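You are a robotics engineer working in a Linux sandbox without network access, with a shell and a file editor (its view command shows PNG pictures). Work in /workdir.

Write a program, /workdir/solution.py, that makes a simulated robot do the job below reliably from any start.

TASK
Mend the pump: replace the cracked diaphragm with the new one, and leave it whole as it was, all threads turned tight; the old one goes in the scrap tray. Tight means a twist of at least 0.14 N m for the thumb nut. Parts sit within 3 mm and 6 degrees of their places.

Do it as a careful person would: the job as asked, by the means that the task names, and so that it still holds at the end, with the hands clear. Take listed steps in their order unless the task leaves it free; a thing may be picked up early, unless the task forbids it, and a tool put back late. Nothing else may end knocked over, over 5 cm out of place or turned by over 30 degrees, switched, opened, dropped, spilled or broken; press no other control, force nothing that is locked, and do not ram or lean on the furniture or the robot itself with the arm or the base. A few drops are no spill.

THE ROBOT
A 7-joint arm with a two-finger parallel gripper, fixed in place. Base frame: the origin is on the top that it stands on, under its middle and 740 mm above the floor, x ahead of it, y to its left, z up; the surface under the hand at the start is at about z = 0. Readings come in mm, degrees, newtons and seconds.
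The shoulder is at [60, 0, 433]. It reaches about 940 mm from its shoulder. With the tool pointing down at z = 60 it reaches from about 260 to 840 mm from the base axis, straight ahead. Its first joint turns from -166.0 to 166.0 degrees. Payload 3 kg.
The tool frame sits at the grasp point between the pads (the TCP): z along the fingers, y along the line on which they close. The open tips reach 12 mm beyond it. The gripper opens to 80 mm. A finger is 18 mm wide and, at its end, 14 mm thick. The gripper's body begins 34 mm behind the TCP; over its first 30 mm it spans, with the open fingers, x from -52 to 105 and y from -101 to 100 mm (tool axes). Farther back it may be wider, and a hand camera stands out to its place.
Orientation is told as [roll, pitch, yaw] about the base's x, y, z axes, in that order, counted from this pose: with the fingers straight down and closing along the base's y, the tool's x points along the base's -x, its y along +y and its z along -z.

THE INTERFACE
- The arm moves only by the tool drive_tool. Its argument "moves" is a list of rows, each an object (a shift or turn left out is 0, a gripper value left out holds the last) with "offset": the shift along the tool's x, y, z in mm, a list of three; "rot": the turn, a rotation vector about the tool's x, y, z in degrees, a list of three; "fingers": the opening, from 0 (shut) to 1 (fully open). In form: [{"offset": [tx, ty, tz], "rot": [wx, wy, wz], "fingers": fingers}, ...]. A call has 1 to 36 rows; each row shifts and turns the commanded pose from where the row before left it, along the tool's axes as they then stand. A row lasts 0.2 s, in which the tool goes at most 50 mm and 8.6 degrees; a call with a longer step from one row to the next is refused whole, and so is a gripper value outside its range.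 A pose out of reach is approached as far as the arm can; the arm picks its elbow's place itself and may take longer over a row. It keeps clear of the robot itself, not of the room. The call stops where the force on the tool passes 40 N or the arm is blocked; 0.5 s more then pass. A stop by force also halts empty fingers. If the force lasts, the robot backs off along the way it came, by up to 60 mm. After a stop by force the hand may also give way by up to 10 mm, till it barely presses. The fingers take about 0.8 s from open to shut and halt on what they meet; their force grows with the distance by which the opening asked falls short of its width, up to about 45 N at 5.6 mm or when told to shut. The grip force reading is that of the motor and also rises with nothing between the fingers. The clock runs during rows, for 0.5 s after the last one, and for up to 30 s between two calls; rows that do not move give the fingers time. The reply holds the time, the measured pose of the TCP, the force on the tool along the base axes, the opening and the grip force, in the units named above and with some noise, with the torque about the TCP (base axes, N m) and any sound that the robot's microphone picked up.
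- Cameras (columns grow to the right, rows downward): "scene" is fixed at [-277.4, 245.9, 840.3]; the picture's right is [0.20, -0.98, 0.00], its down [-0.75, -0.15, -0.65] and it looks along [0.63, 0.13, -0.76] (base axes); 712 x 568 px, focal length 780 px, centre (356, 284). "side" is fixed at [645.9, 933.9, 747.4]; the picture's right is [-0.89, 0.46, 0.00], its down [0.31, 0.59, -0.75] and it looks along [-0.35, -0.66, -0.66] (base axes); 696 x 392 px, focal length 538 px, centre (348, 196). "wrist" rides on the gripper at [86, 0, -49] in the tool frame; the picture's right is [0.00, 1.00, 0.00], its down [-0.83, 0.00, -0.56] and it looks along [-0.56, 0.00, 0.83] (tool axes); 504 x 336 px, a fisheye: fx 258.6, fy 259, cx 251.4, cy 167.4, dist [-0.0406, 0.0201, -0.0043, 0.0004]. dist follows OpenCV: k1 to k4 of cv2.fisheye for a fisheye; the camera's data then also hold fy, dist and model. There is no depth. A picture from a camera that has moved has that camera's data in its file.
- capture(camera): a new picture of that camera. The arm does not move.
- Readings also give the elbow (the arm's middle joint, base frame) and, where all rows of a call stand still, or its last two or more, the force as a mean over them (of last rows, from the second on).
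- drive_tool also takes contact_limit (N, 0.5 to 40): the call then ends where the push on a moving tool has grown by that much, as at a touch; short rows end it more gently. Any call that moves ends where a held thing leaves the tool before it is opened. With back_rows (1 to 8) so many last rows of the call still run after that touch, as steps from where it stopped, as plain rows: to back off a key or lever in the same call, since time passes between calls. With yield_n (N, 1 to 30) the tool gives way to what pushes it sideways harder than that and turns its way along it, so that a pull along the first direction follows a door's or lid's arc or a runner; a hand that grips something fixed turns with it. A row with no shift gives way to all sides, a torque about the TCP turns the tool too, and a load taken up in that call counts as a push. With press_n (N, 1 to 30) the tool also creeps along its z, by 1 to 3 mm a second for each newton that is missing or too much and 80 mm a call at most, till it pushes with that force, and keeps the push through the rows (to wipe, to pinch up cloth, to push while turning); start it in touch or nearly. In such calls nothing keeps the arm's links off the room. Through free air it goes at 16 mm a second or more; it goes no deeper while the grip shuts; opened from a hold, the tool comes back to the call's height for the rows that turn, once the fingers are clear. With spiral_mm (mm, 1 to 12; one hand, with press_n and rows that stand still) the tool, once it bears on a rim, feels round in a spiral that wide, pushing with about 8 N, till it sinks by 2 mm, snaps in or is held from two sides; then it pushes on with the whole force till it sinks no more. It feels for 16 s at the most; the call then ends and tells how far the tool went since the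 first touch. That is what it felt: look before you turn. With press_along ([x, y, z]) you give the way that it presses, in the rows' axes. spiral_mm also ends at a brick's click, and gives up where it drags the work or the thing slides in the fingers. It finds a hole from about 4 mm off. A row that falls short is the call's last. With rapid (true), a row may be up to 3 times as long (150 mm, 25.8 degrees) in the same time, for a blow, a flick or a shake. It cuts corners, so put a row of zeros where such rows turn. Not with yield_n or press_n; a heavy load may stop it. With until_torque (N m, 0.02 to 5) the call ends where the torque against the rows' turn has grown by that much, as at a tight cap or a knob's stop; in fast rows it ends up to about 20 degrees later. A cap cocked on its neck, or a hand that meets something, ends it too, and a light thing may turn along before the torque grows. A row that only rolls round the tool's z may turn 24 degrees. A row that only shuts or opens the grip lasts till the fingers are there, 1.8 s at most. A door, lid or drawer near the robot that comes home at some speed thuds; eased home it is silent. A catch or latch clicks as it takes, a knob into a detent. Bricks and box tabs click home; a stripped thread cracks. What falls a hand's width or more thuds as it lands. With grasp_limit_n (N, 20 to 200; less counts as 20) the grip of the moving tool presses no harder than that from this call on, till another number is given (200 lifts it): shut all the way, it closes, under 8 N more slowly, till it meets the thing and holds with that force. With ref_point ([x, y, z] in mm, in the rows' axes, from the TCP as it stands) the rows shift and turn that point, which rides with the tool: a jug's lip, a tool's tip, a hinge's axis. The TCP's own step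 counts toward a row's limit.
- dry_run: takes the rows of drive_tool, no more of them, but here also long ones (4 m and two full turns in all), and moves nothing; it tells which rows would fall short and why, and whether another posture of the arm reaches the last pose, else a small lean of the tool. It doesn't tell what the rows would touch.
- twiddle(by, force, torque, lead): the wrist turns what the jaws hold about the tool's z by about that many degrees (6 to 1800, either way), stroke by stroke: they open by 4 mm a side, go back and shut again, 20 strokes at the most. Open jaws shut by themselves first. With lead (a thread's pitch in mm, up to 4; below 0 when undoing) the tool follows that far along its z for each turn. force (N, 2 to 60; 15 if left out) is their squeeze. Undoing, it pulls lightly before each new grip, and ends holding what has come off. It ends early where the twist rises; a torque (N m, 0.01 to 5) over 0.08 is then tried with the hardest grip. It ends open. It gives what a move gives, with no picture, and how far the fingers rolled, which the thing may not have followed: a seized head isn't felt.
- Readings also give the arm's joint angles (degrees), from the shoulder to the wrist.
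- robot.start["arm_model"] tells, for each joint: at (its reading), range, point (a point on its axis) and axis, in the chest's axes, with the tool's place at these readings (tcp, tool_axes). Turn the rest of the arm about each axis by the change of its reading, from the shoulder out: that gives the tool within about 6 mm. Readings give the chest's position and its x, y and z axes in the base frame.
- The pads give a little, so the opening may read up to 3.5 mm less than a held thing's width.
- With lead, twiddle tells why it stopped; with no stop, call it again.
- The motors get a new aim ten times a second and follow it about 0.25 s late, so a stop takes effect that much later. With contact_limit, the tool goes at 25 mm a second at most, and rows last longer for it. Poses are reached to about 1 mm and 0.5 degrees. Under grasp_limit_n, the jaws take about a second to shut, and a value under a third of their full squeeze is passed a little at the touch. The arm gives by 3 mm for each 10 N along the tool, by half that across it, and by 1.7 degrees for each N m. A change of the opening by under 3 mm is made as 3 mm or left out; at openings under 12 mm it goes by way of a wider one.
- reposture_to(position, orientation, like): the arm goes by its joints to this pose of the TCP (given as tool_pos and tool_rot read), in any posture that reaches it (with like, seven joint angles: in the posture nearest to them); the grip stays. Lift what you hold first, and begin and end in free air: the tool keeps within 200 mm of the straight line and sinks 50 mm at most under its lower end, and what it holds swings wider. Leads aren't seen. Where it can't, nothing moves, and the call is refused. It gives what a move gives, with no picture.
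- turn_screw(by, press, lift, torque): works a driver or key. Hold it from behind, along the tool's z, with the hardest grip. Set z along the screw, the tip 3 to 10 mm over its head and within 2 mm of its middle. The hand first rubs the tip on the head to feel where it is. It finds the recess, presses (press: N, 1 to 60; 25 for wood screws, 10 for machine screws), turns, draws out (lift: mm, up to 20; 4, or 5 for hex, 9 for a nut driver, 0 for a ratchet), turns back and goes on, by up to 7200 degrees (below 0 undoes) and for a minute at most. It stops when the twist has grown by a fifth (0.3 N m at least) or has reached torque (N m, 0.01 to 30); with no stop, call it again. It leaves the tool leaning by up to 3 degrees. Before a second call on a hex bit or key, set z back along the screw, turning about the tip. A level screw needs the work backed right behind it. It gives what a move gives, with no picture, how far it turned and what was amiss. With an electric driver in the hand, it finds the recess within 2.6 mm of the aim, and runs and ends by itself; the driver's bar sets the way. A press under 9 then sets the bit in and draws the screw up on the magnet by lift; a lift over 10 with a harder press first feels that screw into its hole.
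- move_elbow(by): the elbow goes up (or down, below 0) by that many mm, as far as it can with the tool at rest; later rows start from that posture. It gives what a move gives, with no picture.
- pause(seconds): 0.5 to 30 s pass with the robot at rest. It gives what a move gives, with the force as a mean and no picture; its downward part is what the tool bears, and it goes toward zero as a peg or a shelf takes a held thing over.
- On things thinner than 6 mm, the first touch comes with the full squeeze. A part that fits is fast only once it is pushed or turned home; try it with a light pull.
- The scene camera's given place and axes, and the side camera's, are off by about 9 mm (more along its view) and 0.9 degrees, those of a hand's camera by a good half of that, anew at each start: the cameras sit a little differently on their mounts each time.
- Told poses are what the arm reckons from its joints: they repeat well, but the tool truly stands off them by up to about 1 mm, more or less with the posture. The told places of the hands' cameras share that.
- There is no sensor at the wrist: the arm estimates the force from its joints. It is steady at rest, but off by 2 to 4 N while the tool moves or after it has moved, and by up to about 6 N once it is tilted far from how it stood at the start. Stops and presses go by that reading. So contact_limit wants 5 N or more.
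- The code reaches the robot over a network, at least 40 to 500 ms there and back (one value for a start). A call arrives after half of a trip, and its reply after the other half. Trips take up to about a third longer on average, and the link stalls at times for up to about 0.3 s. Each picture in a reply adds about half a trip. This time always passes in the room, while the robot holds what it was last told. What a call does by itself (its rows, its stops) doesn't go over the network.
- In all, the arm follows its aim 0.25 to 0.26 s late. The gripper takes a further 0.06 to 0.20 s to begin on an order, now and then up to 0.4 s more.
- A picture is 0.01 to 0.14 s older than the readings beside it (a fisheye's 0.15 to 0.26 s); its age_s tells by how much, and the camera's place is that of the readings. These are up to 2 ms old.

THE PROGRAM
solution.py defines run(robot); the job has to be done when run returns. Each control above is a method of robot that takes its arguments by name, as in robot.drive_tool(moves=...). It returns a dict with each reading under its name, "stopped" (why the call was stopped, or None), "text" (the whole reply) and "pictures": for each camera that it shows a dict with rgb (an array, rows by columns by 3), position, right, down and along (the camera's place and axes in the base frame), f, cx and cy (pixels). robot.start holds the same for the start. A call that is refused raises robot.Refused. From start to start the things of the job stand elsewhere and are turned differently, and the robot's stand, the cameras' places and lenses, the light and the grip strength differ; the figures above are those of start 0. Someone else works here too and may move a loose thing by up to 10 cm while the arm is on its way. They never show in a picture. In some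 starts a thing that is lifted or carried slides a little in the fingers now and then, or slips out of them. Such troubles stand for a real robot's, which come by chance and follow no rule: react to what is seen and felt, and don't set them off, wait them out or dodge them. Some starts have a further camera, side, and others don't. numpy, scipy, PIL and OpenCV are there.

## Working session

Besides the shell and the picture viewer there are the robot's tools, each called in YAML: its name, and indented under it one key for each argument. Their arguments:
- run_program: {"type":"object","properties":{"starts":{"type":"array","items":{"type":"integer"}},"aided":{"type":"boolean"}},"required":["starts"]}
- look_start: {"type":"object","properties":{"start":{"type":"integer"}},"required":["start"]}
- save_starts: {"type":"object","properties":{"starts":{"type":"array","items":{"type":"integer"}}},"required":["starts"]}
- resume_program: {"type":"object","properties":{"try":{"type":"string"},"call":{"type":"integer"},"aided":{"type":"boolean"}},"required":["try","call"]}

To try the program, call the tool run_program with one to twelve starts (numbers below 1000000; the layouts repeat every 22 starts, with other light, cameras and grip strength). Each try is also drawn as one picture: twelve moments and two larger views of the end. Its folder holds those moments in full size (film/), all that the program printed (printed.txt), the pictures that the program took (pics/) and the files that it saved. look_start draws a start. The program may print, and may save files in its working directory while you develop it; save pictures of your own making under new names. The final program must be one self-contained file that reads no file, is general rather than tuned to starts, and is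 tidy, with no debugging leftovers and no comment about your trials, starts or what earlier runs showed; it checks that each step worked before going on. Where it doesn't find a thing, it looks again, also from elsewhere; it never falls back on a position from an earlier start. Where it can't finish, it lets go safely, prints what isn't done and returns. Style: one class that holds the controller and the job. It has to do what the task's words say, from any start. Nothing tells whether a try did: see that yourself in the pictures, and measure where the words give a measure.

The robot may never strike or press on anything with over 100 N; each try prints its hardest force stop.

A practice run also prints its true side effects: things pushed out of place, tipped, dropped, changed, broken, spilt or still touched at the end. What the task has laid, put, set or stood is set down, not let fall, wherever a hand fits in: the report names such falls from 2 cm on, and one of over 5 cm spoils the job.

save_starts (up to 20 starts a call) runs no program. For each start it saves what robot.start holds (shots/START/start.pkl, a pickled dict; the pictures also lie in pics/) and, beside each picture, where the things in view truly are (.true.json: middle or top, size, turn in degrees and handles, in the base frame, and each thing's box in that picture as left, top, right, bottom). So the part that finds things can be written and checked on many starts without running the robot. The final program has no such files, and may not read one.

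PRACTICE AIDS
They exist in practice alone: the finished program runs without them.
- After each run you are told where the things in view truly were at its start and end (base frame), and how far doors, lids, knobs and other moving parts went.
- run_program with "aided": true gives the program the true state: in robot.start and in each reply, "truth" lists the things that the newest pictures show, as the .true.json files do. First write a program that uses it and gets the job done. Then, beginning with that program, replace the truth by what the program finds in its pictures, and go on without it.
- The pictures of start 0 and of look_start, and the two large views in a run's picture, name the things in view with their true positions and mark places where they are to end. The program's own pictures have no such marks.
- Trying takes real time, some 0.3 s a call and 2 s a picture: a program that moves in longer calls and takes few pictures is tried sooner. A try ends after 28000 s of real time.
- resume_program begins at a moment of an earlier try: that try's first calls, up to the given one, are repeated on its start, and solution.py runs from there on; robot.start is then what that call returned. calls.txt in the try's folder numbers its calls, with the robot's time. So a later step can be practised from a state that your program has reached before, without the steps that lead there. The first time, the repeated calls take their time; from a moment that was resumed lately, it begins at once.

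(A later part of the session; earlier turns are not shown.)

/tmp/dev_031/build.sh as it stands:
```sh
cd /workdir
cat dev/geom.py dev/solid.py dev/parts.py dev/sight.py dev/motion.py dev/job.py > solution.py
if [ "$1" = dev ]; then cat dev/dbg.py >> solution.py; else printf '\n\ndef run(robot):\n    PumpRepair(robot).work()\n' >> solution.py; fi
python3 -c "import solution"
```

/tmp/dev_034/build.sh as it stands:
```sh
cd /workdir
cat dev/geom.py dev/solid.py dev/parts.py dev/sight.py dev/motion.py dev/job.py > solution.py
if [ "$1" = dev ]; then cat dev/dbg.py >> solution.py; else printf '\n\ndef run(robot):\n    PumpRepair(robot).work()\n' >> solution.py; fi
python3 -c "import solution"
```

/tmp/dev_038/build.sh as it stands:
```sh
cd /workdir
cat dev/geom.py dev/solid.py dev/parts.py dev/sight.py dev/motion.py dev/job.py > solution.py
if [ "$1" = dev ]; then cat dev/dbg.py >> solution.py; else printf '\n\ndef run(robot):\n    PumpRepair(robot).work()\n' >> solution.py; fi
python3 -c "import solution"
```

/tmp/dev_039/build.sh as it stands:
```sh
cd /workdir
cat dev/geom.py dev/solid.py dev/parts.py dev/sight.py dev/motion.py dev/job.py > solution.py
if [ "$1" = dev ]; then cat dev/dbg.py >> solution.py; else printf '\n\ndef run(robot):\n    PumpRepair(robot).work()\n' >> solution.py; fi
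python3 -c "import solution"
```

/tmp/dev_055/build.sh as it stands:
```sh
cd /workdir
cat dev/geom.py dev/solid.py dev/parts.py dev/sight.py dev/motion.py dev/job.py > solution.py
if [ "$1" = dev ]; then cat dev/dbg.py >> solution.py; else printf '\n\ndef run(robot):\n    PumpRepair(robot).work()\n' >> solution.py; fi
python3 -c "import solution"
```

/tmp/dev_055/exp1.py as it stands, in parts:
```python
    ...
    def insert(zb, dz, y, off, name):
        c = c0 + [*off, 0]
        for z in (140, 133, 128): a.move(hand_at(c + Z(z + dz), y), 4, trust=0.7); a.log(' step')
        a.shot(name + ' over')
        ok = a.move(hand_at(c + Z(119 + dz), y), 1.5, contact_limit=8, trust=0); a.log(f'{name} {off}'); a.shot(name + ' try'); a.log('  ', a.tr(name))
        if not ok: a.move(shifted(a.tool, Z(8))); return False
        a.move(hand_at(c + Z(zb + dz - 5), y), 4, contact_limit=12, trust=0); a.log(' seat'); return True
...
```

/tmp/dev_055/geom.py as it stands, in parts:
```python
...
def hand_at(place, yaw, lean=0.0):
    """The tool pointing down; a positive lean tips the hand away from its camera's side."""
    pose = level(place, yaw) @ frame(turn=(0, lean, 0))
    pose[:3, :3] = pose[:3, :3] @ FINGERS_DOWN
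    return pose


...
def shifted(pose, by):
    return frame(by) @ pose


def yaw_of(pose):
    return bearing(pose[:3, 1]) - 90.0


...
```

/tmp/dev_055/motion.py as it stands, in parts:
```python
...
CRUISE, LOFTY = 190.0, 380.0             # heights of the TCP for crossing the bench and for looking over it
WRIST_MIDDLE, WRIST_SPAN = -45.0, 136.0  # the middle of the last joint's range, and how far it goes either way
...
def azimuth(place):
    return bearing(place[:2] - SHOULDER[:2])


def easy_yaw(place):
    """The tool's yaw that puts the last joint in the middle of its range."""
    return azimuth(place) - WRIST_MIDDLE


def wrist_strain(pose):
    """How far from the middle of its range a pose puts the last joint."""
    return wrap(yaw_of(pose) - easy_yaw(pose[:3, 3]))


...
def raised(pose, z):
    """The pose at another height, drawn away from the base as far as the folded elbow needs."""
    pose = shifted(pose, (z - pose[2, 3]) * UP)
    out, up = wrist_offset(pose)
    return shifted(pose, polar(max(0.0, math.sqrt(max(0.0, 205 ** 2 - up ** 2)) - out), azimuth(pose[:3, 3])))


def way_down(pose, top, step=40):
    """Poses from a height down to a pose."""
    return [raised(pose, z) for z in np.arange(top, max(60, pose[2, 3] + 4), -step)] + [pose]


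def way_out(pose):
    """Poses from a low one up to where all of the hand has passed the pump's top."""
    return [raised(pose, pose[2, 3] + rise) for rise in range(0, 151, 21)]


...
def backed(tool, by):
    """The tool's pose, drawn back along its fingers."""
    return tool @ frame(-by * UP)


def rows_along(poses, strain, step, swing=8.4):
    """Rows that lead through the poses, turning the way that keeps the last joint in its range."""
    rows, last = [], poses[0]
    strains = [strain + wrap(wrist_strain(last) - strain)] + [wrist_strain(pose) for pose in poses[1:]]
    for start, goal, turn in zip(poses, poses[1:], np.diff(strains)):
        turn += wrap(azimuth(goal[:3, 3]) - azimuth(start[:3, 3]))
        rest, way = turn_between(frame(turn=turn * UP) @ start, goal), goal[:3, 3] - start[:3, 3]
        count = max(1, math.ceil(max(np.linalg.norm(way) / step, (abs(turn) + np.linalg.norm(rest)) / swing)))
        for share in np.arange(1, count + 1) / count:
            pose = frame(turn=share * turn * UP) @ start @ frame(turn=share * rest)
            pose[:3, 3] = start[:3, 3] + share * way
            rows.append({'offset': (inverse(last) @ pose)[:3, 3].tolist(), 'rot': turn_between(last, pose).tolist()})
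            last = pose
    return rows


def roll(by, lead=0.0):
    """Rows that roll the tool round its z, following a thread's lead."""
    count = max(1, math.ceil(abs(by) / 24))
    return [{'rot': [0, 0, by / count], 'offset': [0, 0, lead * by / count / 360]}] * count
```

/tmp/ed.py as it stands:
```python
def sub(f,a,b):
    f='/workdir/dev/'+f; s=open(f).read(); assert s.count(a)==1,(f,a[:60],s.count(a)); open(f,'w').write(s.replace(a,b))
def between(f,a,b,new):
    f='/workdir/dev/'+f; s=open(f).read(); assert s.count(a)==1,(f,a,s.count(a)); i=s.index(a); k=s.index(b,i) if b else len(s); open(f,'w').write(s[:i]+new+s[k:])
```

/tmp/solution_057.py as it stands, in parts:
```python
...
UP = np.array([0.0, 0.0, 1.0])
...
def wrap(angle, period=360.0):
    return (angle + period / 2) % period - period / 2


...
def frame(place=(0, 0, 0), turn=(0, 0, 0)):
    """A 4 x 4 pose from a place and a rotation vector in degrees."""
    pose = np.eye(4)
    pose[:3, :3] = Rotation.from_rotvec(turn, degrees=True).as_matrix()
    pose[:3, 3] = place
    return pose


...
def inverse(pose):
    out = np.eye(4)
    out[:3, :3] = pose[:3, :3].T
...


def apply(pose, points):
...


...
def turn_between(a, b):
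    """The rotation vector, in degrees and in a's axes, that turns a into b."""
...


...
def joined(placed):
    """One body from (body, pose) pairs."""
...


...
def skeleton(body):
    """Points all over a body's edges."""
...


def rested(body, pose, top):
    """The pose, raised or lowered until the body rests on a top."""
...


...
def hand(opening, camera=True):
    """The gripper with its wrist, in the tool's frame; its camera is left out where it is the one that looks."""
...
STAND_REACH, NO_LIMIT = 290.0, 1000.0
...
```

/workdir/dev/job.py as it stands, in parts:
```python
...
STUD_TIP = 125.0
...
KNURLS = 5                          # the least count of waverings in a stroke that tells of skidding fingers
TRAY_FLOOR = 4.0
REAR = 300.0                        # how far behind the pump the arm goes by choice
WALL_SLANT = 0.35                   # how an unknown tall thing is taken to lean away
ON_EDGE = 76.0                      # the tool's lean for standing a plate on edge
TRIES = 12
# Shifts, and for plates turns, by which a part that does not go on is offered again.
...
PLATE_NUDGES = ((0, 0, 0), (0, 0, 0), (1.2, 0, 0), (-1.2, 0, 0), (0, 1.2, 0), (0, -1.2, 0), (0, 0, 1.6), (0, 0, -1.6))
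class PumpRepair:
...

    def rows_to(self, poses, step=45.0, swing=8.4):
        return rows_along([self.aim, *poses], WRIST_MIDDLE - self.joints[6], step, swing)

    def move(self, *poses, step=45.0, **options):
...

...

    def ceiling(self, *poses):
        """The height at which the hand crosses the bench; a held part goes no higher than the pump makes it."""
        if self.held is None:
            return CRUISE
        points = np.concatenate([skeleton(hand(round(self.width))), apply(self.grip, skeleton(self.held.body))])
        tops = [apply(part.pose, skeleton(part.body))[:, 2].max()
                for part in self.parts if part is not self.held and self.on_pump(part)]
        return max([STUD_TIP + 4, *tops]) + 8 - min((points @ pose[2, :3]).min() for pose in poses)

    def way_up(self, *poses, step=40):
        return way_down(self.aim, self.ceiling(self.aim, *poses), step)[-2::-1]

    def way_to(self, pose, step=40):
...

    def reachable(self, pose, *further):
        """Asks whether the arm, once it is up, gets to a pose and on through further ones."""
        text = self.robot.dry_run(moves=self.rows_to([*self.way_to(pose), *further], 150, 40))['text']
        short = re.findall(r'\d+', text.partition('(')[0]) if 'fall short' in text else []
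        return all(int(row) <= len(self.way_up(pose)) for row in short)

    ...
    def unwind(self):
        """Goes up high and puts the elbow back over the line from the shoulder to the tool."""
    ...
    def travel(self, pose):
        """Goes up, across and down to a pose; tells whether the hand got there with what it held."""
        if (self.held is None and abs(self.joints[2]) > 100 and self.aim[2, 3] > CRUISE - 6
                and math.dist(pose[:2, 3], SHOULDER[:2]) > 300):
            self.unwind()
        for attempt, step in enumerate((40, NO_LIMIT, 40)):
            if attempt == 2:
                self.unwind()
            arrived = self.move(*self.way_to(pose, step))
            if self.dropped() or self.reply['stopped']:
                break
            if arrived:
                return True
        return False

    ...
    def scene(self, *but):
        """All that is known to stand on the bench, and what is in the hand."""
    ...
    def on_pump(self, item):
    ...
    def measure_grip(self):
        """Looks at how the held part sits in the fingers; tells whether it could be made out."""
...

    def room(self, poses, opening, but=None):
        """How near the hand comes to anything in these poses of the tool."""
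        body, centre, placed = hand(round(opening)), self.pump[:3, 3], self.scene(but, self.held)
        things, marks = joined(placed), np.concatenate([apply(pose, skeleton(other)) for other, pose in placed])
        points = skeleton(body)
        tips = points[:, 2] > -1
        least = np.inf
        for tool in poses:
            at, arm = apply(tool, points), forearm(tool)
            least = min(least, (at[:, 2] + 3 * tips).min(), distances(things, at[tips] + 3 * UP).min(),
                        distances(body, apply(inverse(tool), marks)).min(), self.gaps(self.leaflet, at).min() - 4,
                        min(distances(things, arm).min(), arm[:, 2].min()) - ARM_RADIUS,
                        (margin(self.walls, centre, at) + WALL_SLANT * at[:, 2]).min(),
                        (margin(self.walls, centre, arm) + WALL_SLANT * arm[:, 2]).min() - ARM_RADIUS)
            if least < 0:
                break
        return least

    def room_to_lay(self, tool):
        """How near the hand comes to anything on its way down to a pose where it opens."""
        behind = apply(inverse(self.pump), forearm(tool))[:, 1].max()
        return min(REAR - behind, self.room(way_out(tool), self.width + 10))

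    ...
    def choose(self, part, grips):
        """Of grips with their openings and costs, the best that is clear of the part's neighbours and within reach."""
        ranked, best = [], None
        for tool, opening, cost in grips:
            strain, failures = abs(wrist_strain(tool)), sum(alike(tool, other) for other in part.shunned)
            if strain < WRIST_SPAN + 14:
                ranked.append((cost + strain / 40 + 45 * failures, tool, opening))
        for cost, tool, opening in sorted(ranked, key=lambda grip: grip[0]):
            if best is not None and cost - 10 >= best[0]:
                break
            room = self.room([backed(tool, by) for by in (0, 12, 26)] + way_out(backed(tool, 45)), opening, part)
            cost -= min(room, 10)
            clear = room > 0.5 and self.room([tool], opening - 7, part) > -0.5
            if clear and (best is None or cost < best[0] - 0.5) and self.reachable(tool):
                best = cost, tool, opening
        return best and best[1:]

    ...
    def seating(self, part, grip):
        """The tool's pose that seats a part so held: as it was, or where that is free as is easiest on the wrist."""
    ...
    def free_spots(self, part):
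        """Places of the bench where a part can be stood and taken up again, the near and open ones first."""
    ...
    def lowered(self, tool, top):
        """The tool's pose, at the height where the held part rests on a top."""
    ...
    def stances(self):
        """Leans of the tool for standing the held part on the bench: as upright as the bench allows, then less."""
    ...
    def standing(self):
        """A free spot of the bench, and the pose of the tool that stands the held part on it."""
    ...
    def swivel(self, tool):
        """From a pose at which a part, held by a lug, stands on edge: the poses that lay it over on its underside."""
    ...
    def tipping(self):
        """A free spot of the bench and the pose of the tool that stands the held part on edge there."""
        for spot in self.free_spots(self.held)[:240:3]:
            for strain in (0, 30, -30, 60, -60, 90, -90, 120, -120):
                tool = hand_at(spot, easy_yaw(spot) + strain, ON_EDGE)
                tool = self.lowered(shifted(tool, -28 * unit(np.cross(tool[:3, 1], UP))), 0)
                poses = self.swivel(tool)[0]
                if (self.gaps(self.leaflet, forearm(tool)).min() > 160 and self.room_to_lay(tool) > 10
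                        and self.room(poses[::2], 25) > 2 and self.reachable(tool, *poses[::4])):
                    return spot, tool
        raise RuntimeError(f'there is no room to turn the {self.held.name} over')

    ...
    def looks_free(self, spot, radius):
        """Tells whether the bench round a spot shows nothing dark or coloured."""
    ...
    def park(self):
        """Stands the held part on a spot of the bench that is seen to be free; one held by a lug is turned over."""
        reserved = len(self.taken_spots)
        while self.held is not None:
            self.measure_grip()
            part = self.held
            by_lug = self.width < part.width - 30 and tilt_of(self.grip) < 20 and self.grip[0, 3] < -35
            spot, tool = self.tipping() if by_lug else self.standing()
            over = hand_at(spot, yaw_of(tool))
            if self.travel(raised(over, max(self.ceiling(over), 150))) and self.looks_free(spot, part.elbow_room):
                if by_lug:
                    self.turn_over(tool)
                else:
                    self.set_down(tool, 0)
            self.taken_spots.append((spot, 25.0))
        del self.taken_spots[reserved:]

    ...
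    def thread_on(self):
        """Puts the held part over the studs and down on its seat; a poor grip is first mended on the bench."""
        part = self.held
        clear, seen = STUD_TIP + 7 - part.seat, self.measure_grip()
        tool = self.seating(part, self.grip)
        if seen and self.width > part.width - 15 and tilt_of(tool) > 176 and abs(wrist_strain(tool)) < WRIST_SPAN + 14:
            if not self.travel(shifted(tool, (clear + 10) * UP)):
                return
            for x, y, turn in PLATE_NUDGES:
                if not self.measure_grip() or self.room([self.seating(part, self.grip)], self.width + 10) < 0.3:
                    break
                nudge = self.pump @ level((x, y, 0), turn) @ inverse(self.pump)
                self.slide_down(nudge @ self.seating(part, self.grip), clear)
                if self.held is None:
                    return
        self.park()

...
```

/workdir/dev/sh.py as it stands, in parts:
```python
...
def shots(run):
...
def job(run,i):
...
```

View /workdir/v/m2.png

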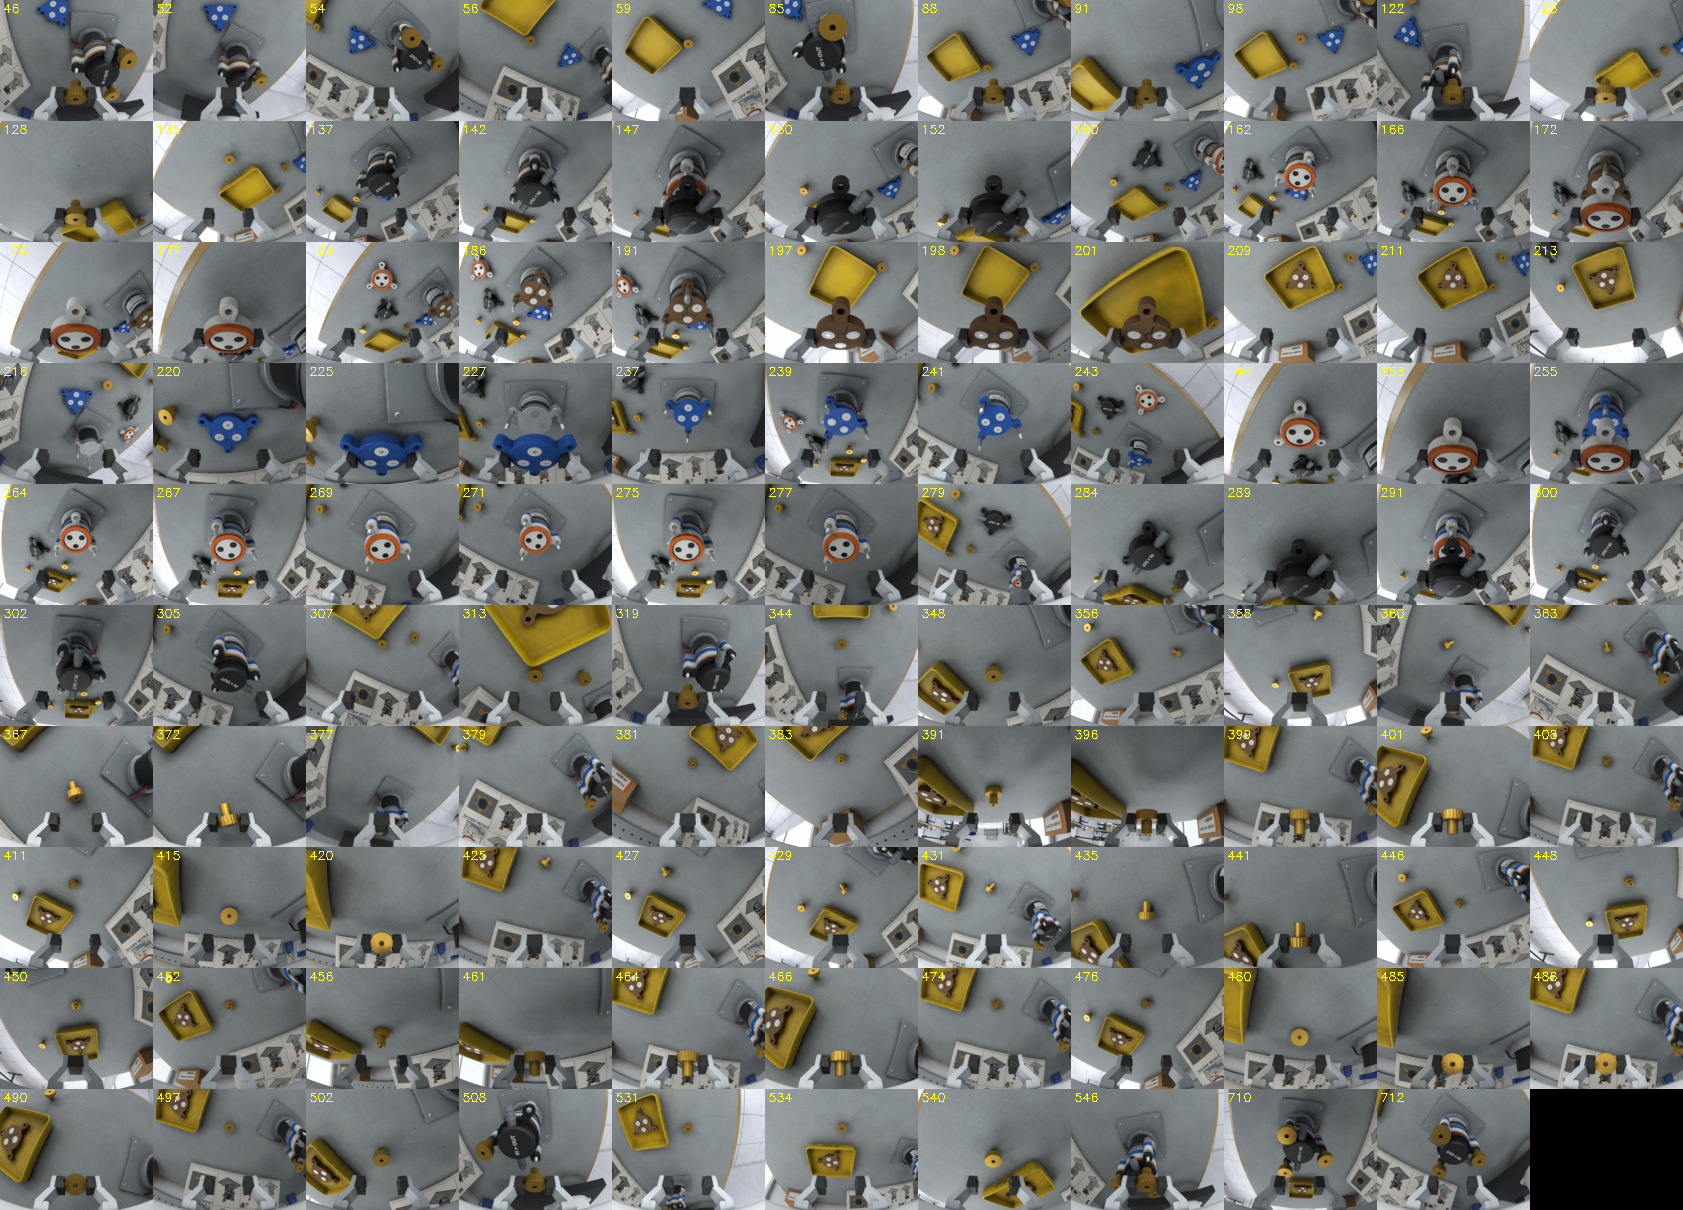

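```bash
cd /workdir; cp -r dev /tmp/dev_057; cat > /tmp/e91.py <<'EOF'
import sys; sys.path.insert(0,'/tmp')
from ed import *
between('motion.py','def rows_along(','def roll(','''def steps_along(poses, strain, step, swing=8.4):
    """Poses that lead in short steps through given ones, turning the way that keeps the last joint in its range."""
    steps = [poses[0]]
    strains = [strain + wrap(wrist_strain(poses[0]) - strain)] + [wrist_strain(pose) for pose in poses[1:]]
    for start, goal, turn in zip(poses, poses[1:], np.diff(strains)):
        turn += wrap(azimuth(goal[:3, 3]) - azimuth(start[:3, 3]))
        rest, way = turn_between(frame(turn=turn * UP) @ start, goal), goal[:3, 3] - start[:3, 3]
        count = max(1, math.ceil(max(np.linalg.norm(way) / step, (abs(turn) + np.linalg.norm(rest)) / swing)))
        for share in np.arange(1, count + 1) / count:
            steps.append(frame(turn=share * turn * UP) @ start @ frame(turn=share * rest))
            steps[-1][:3, 3] = start[:3, 3] + share * way
    return steps


def rows_along(steps):
    """A row for each step from one pose to the next."""
    return [{'offset': (inverse(last) @ pose)[:3, 3].tolist(), 'rot': turn_between(last, pose).tolist()}
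            for last, pose in zip(steps, steps[1:])]


''')
sub('job.py','''    def rows_to(self, poses, step=45.0, swing=8.4):
        return rows_along([self.aim, *poses], WRIST_MIDDLE - self.joints[6], step, swing)
''','''    def steps_to(self, poses, step, swing=8.4):
        return steps_along([self.aim, *poses], WRIST_MIDDLE - self.joints[6], step, swing)

    def rows_to(self, poses, step=45.0, swing=8.4):
        return rows_along(self.steps_to(poses, step, swing))
''')
between('job.py','    def ceiling(self, *poses):','    def way_up(','''    def laden_hand(self):
        """The hand and the held part as one body, in the tool's frame."""
        return joined([(hand(round(self.width)), frame()), (self.held.body, self.grip)])

    def ceiling(self, *poses):
        """The height at which the hand crosses the bench; a held part goes no higher than the pump makes it."""
        if self.held is None:
            return CRUISE
        points = skeleton(self.laden_hand())
        tops = [apply(part.pose, skeleton(part.body))[:, 2].max()
                for part in self.parts if part is not self.held and self.on_pump(part)]
        return max([STUD_TIP + 4, *tops]) + 8 - min((points @ pose[2, :3]).min() for pose in poses)

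    def floor(self, tool):
        """The least height at which the hand, with the held part, passes well clear of everything at a pose."""
        body, top = self.laden_hand(), self.ceiling(tool)
        heights = np.arange(rested(body, tool, BENCH_CLEARANCE)[2, 3], top, 15)[::-1]
        return min(itertools.takewhile(lambda z: self.room([raised(tool, z)], body) > 13, heights), default=top)

''')
sub('job.py','''    def reachable(self, pose, *further):''','''    def low_way(self, pose):
        """A way to a pose that keeps the held part as low as the things under it allow."""
        steps = self.steps_to([pose], 25, 8)
        floors = ndimage.maximum_filter1d([self.floor(step) for step in steps], 3)
        floors[[0, -1]] = np.maximum(floors[[0, -1]], (self.aim[2, 3], pose[2, 3]))
        heights = np.minimum(np.maximum.accumulate(floors), np.maximum.accumulate(floors[::-1])[::-1])
        across = [raised(step, z) for step, z in zip(steps, heights)]
        return way_down(self.aim, heights[0])[-2:0:-1] + across + way_down(pose, heights[-1] - 40)

    def ways_to(self, pose):
        """Ways to a pose, one by one, the best first; a part that would roll after a fall is carried low."""
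        if self.held is not None and self.held.rolls:
            yield self.low_way(pose)
        yield self.way_to(pose)
        yield self.way_to(pose, NO_LIMIT)
        self.unwind()
        yield self.way_to(pose)

    def reachable(self, pose, *further):''')
sub('job.py','''        for attempt, step in enumerate((40, NO_LIMIT, 40)):
            if attempt == 2:
                self.unwind()
            arrived = self.move(*self.way_to(pose, step))
''','''        for way in self.ways_to(pose):
            arrived = self.move(*way)
''')
sub('job.py','''    def room(self, poses, opening, but=None):
        """How near the hand comes to anything in these poses of the tool."""
        body, centre, placed = hand(round(opening)), self.pump[:3, 3], self.scene(but, self.held)
''','''    def room(self, poses, body, but=None):
        """How near the hand's body and the forearm come to anything in these poses of the tool."""
        centre, placed = self.pump[:3, 3], self.scene(but, self.held)
''')
sub('job.py',"self.room(way_out(tool), self.width + 10))","self.room(way_out(tool), hand(round(self.width + 10))))")
sub('job.py','''            room = self.room([backed(tool, by) for by in (0, 12, 26)] + way_out(backed(tool, 45)), opening, part)
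''','''            approach = [backed(tool, by) for by in (0, 12, 26)] + way_out(backed(tool, 45))
            room = self.room(approach, hand(round(opening)), part)
''')
sub('job.py',"self.room([tool], opening - 7, part)","self.room([tool], hand(round(opening - 7)), part)")
sub('job.py',"self.room(poses[::2], 25)","self.room(poses[::2], hand(25))")
sub('job.py','''            for x, y, turn in PLATE_NUDGES:
                if not self.measure_grip() or self.room([self.seating(part, self.grip)], self.width + 10) < 0.3:
''','''            opened = hand(round(self.width + 10))
            for x, y, turn in PLATE_NUDGES:
                if not self.measure_grip() or self.room([self.seating(part, self.grip)], opened) < 0.3:
''')
sub('job.py','''            if self.travel(raised(over, max(self.ceiling(over), 150))) and self.looks_free(spot, part.elbow_room):
''','''            height = max(self.floor(over), 75) if part.rolls else max(self.ceiling(over), 150)
            if self.travel(raised(over, height)) and self.looks_free(spot, part.elbow_room):
''')
sub('job.py',"TRAY_FLOOR = 4.0\n","TRAY_FLOOR = 4.0\nBENCH_CLEARANCE = 40.0              # the height that clears the loose things, wherever they may have been moved\n")
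sub('job.py',"TRIES = 12","TRIES = 16")
EOF
python3 /tmp/e91.py; sh dev/build.sh dev; grep -n "self.room(" dev/job.py; cat /tmp/nutstress.py
```

```text
102:        return min(itertools.takewhile(lambda z: self.room([raised(tool, z)], body) > 13, heights), default=top)
408:        return min(REAR - behind, self.room(way_out(tool), hand(round(self.width + 10))))
473:            room = self.room(approach, hand(round(opening)), part)
475:            clear = room > 0.5 and self.room([tool], hand(round(opening - 7)), part) > -0.5
563:                        and self.room(poses[::2], hand(25)) > 2 and self.reachable(tool, *poses[::4])):
732:                if not self.measure_grip() or self.room([self.seating(part, self.grip)], opened) < 0.3:

CLUMSY = 0.4
def _work(self):
    try:
        self.survey()
        for part in (self.head, self.valve):
            self.taken_spots += [(spot, part.elbow_room) for spot in self.free_spots(part)[:1]]
        pairs = list(zip(self.nuts, LUGS))[:2]
        for nut, lug in pairs: self.unscrew(nut, lug)
        self.taken_spots.clear()
        self.drops = min(self.drops, 2)
        for nut, lug in pairs: self.screw_on(nut, lug)
        print('OK')
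    except self.troubles as e: print('Stopped', e)
    self.withdraw()
Dbg.work = _work
```

```bash
cd /workdir; cat > /tmp/t91.py <<'EOF'
import sys; sys.path.insert(0,'/workdir/dev')
from sh import *
import glob,os,time
from scipy.spatial.transform import Rotation as Ro
def lagged(steps,tau=0.125):
    # two first-order lags at 0.2 s a row
    d=[]
    for a,b in zip(steps,steps[1:]+[steps[-1]]*3):
        for s in np.arange(1,6)/5:
            p=a@frame(turn=s*turn_between(a,b)); p[:3,3]=a[:3,3]+s*(b[:3,3]-a[:3,3]); d.append(p)
    for _ in range(2):
        o=[d[0]]
        for p in d:
            k=1-math.exp(-.04/tau); a=o[-1]; q=a@frame(turn=k*turn_between(a,p)); q[:3,3]=a[:3,3]+k*(p[:3,3]-a[:3,3]); o.append(q)
        d=o
    return d[::2]
for run in [os.path.basename(p) for p in sorted(glob.glob('/workdir/runs/'+sys.argv[1]+'*'))][int(sys.argv[2]):int(sys.argv[3])]:
    SH=shots(run); done=0
    for i,s in enumerate(SH):
        if s['held'] is None or s['held']>2 or s['tool'][2,3]<150 or math.dist(s['tool'][:2,3],s['pump'][:2,3])>45: continue
        j=job(run,i); j.joints=[0]*6+[WRIST_MIDDLE-wrist_strain(j.aim)]
        spot,tool=j.standing(); over=hand_at(spot,yaw_of(tool)); t=time.time(); goal=raised(over,max(j.floor(over),75))
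        way=j.low_way(goal); t=time.time()-t; st=j.steps_to(way,45); body=j.laden_hand()
        P=j.pump[:2,3]
        print(run[4:],i,f'{t:.1f}s rows {len(st)} (was {len(j.steps_to(j.way_to(raised(over,j.ceiling(over))),45))})',' '.join(f"{math.dist(p[:2,3],P):.0f}/{p[2,3]:.0f}" for p in st[::2]),'| room %.0f'%j.room([p for p in lagged(st) if math.dist(p[:2,3],st[0][:2,3])>8],body))
        done+=1
        if done==3: break
EOF
python3 /tmp/t91.py 052 0 12
```

```text
start155 6 1.1s rows 19 (was 17) 40/166 35/177 36/177 49/170 68/170 89/170 110/155 132/125 155/125 166/125 | room 14
start155 10 0.8s rows 18 (was 17) 41/166 32/177 28/177 43/177 66/177 90/170 115/155 140/125 166/125 | room 8
start155 14 1.2s rows 18 (was 15) 40/166 48/165 65/165 82/125 99/125 115/125 132/125 149/110 166/110 | room 14
start160 6 1.1s rows 19 (was 18) 40/166 37/170 40/170 53/170 71/170 91/155 112/140 133/125 155/125 166/110 | room 11
start160 10 0.8s rows 18 (was 17) 40/166 28/177 23/177 40/177 63/177 88/170 114/155 140/125 166/125 | room 8
start160 14 1.0s rows 18 (was 15) 40/166 48/165 64/165 81/155 98/125 115/125 132/125 149/110 166/110 | room 12
start161 6 1.3s rows 17 (was 16) 40/166 43/170 55/170 72/155 92/140 112/125 134/110 155/75 166/75 | room 15
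start161 10 1.0s rows 18 (was 17) 40/166 26/177 6/177 30/177 57/177 84/155 111/125 139/110 166/75 | room 8
start161 14 1.1s rows 18 (was 16) 40/166 46/165 60/165 76/155 93/155 111/125 129/125 147/75 166/75 | room 11
start165 6 1.4s rows 18 (was 16) 40/165 42/170 53/170 69/170 87/140 106/125 125/75 146/75 166/75 | room 14
start165 10 1.2s rows 20 (was 17) 40/165 27/177 6/177 26/177 51/177 76/170 102/125 121/100 140/75 166/75 | room 8
start165 14 0.9s rows 17 (was 14) 40/165 49/165 67/165 85/155 103/125 121/125 139/125 157/110 166/110 | room 14
start166 6 0.8s rows 15 (was 14) 40/166 35/177 43/177 66/170 93/170 122/125 151/125 166/125 | room 14
start166 10 0.8s rows 16 (was 15) 40/166 30/177 29/177 50/177 78/177 107/170 136/125 166/125 | room 8
start166 14 1.0s rows 16 (was 14) 40/165 50/165 69/165 88/125 108/125 127/125 146/125 166/110 | room 14
start167 6 1.0s rows 18 (was 17) 40/165 36/170 39/170 54/170 74/170 96/155 119/125 142/125 166/125 | room 11
start167 10 0.9s rows 19 (was 16) 40/165 32/177 28/177 44/177 66/177 90/170 115/155 141/125 166/125 166/75 | room 6
start167 14 1.0s rows 18 (was 15) 40/165 49/165 65/165 82/155 99/125 116/125 132/125 149/110 166/110 | room 12
start170 6 1.0s rows 18 (was 16) 40/165 36/170 40/170 55/170 75/170 97/170 119/125 143/125 166/75 | room 13
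start170 9 0.9s rows 18 (was 15) 40/166 30/177 26/177 45/177 70/177 97/170 125/125 152/125 166/75 | room 8
start170 13 0.9s rows 17 (was 15) 40/166 49/165 67/165 85/155 103/140 121/125 139/125 157/110 166/75 | room 14
start172 6 1.0s rows 19 (was 17) 41/165 37/170 40/170 53/170 71/170 91/170 112/140 133/125 155/125 166/110 | room 12
start172 10 0.8s rows 18 (was 17) 40/165 32/177 28/177 44/177 66/177 90/170 115/155 141/125 166/125 | room 8
start172 14 1.0s rows 18 (was 15) 40/166 48/165 65/165 82/125 99/125 115/125 132/125 149/110 166/110 | room 14
start173 6 1.2s rows 19 (was 16) 40/166 43/170 54/170 69/170 87/140 106/140 126/125 146/125 156/75 166/75 | room 16
start173 10 0.9s rows 19 (was 17) 40/166 27/177 27/177 40/177 61/177 83/170 107/155 130/125 154/125 166/125 | room 8
start173 14 1.1s rows 18 (was 15) 40/165 48/165 65/165 82/125 99/125 115/125 132/125 149/110 166/110 | room 14
start175 6 1.1s rows 19 (was 17) 40/166 35/177 36/177 49/170 68/170 88/170 110/155 132/125 155/125 166/125 | room 12
start175 10 0.9s rows 18 (was 17) 40/166 31/177 28/177 44/177 66/177 90/170 115/155 141/125 166/125 | room 8
start175 14 1.2s rows 18 (was 15) 40/166 48/165 65/165 82/125 99/125 115/125 132/125 149/110 166/110 | room 14
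start240 6 1.4s rows 20 (was 17) 40/166 37/177 39/177 53/170 71/170 91/170 112/155 133/125 150/100 166/75 | room 13
start240 10 1.6s rows 18 (was 16) 40/166 48/170 64/170 81/155 98/140 115/125 132/110 149/75 166/75 | room 15
start240 14 1.0s rows 18 (was 15) 40/166 30/165 24/165 41/165 64/165 89/155 114/125 140/75 166/75 | room 8
start880064 6 1.2s rows 19 (was 17) 40/166 37/177 42/177 57/170 77/155 98/155 120/125 143/125 154/75 166/75 | room 11
start880064 10 1.4s rows 18 (was 16) 40/166 48/170 65/170 81/155 98/140 115/125 132/125 149/75 166/75 | room 14
start880064 14 1.0s rows 18 (was 15) 40/165 30/165 22/165 39/165 63/165 88/155 114/125 140/75 166/75 | room 8
```

```bash
cd /workdir; cat > /tmp/e92.py <<'EOF'
import sys; sys.path.insert(0,'/tmp')
from ed import *
between('job.py','    def standing(self):','    def swivel(','''    def stands_at(self, spot, stance):
        """Poses of the tool with room to stand the held part on a spot; for one that rolls, the low ones first."""
        tools = [hand_at(spot, easy_yaw(spot) + strain) @ stance for strain in (0, -45, 45, -90, 90, -135, 135)]
        tools = [self.lowered(shifted(tool, (spot - (tool @ self.grip)[:3, 3]) * [1, 1, 0]), 0) for tool in tools]
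        roomy = (tool for tool in tools if self.room_to_lay(tool) > 2)
        if not self.held.rolls:
            return roomy
        return sorted(roomy, key=lambda tool: self.floor(tool) + abs(wrist_strain(tool) - wrist_strain(self.aim)) / 3)

    def standing(self):
        """A free spot of the bench, and the pose of the tool that stands the held part on it."""
        spots = self.free_spots(self.held)[:160]
        for stance, spot in itertools.product(self.stances(), spots[:10] + spots[10::4]):
            for tool in self.stands_at(spot, stance):
                if self.reachable(tool):
                    return spot, tool
        raise RuntimeError(f'there is no room to put the {self.held.name} down')

''')
EOF
python3 /tmp/e92.py; sh dev/build.sh dev; python3 /tmp/t91.py 052 0 12 | cut -c1-170 | awk 'NR%2'
```

```text
start155 6 0.9s rows 14 (was 7) 40/166 34/177 52/177 88/170 107/125 136/100 166/75 | room 13
start155 14 0.8s rows 10 (was 5) 40/166 58/165 94/125 130/110 166/75 | room 14
start160 10 0.9s rows 14 (was 7) 40/166 25/177 40/177 80/177 101/125 133/100 166/75 | room 8
start161 6 0.8s rows 12 (was 6) 40/166 46/170 74/170 110/140 147/125 166/85 | room 11
start161 14 0.6s rows 10 (was 5) 40/166 53/165 88/155 127/110 166/110 | room 7
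start165 10 0.7s rows 13 (was 7) 40/165 18/177 30/177 75/170 120/140 166/125 166/75 | room 8
start166 6 0.8s rows 14 (was 7) 40/166 35/177 54/170 89/170 108/125 146/125 166/85 | room 13
start166 14 0.7s rows 11 (was 5) 40/165 58/165 94/125 130/125 157/100 166/75 | room 14
start167 10 0.9s rows 14 (was 7) 40/165 28/177 44/177 82/177 103/125 134/100 166/75 | room 8
start170 6 0.9s rows 13 (was 7) 40/165 36/170 55/170 89/170 127/125 146/75 166/75 | room 12
start170 13 0.8s rows 10 (was 4) 40/166 58/165 94/125 130/110 166/75 | room 14
start172 10 0.8s rows 14 (was 7) 40/165 28/177 44/177 82/177 103/125 134/100 166/75 | room 8
start173 6 0.8s rows 12 (was 6) 40/166 47/170 75/170 110/140 147/125 166/75 | room 15
start173 14 0.7s rows 10 (was 5) 40/165 58/165 94/125 130/110 166/75 | room 14
start175 10 0.7s rows 14 (was 7) 40/166 28/177 44/177 82/177 103/125 134/100 166/75 | room 8
start240 6 0.7s rows 13 (was 7) 40/166 36/177 55/170 90/155 127/125 166/125 166/75 | room 11
start240 14 0.7s rows 13 (was 6) 40/166 25/165 41/165 80/165 112/132 144/75 166/75 | room 8
start880064 10 1.5s rows 18 (was 16) 40/166 48/170 65/170 81/155 98/140 115/125 132/125 149/75 166/75 | room 14
```

```bash
cd /workdir; sh dev/build.sh dev; cat /tmp/nutstress.py >> solution.py; python3 -c "import solution"
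```

```text
(no output)
```

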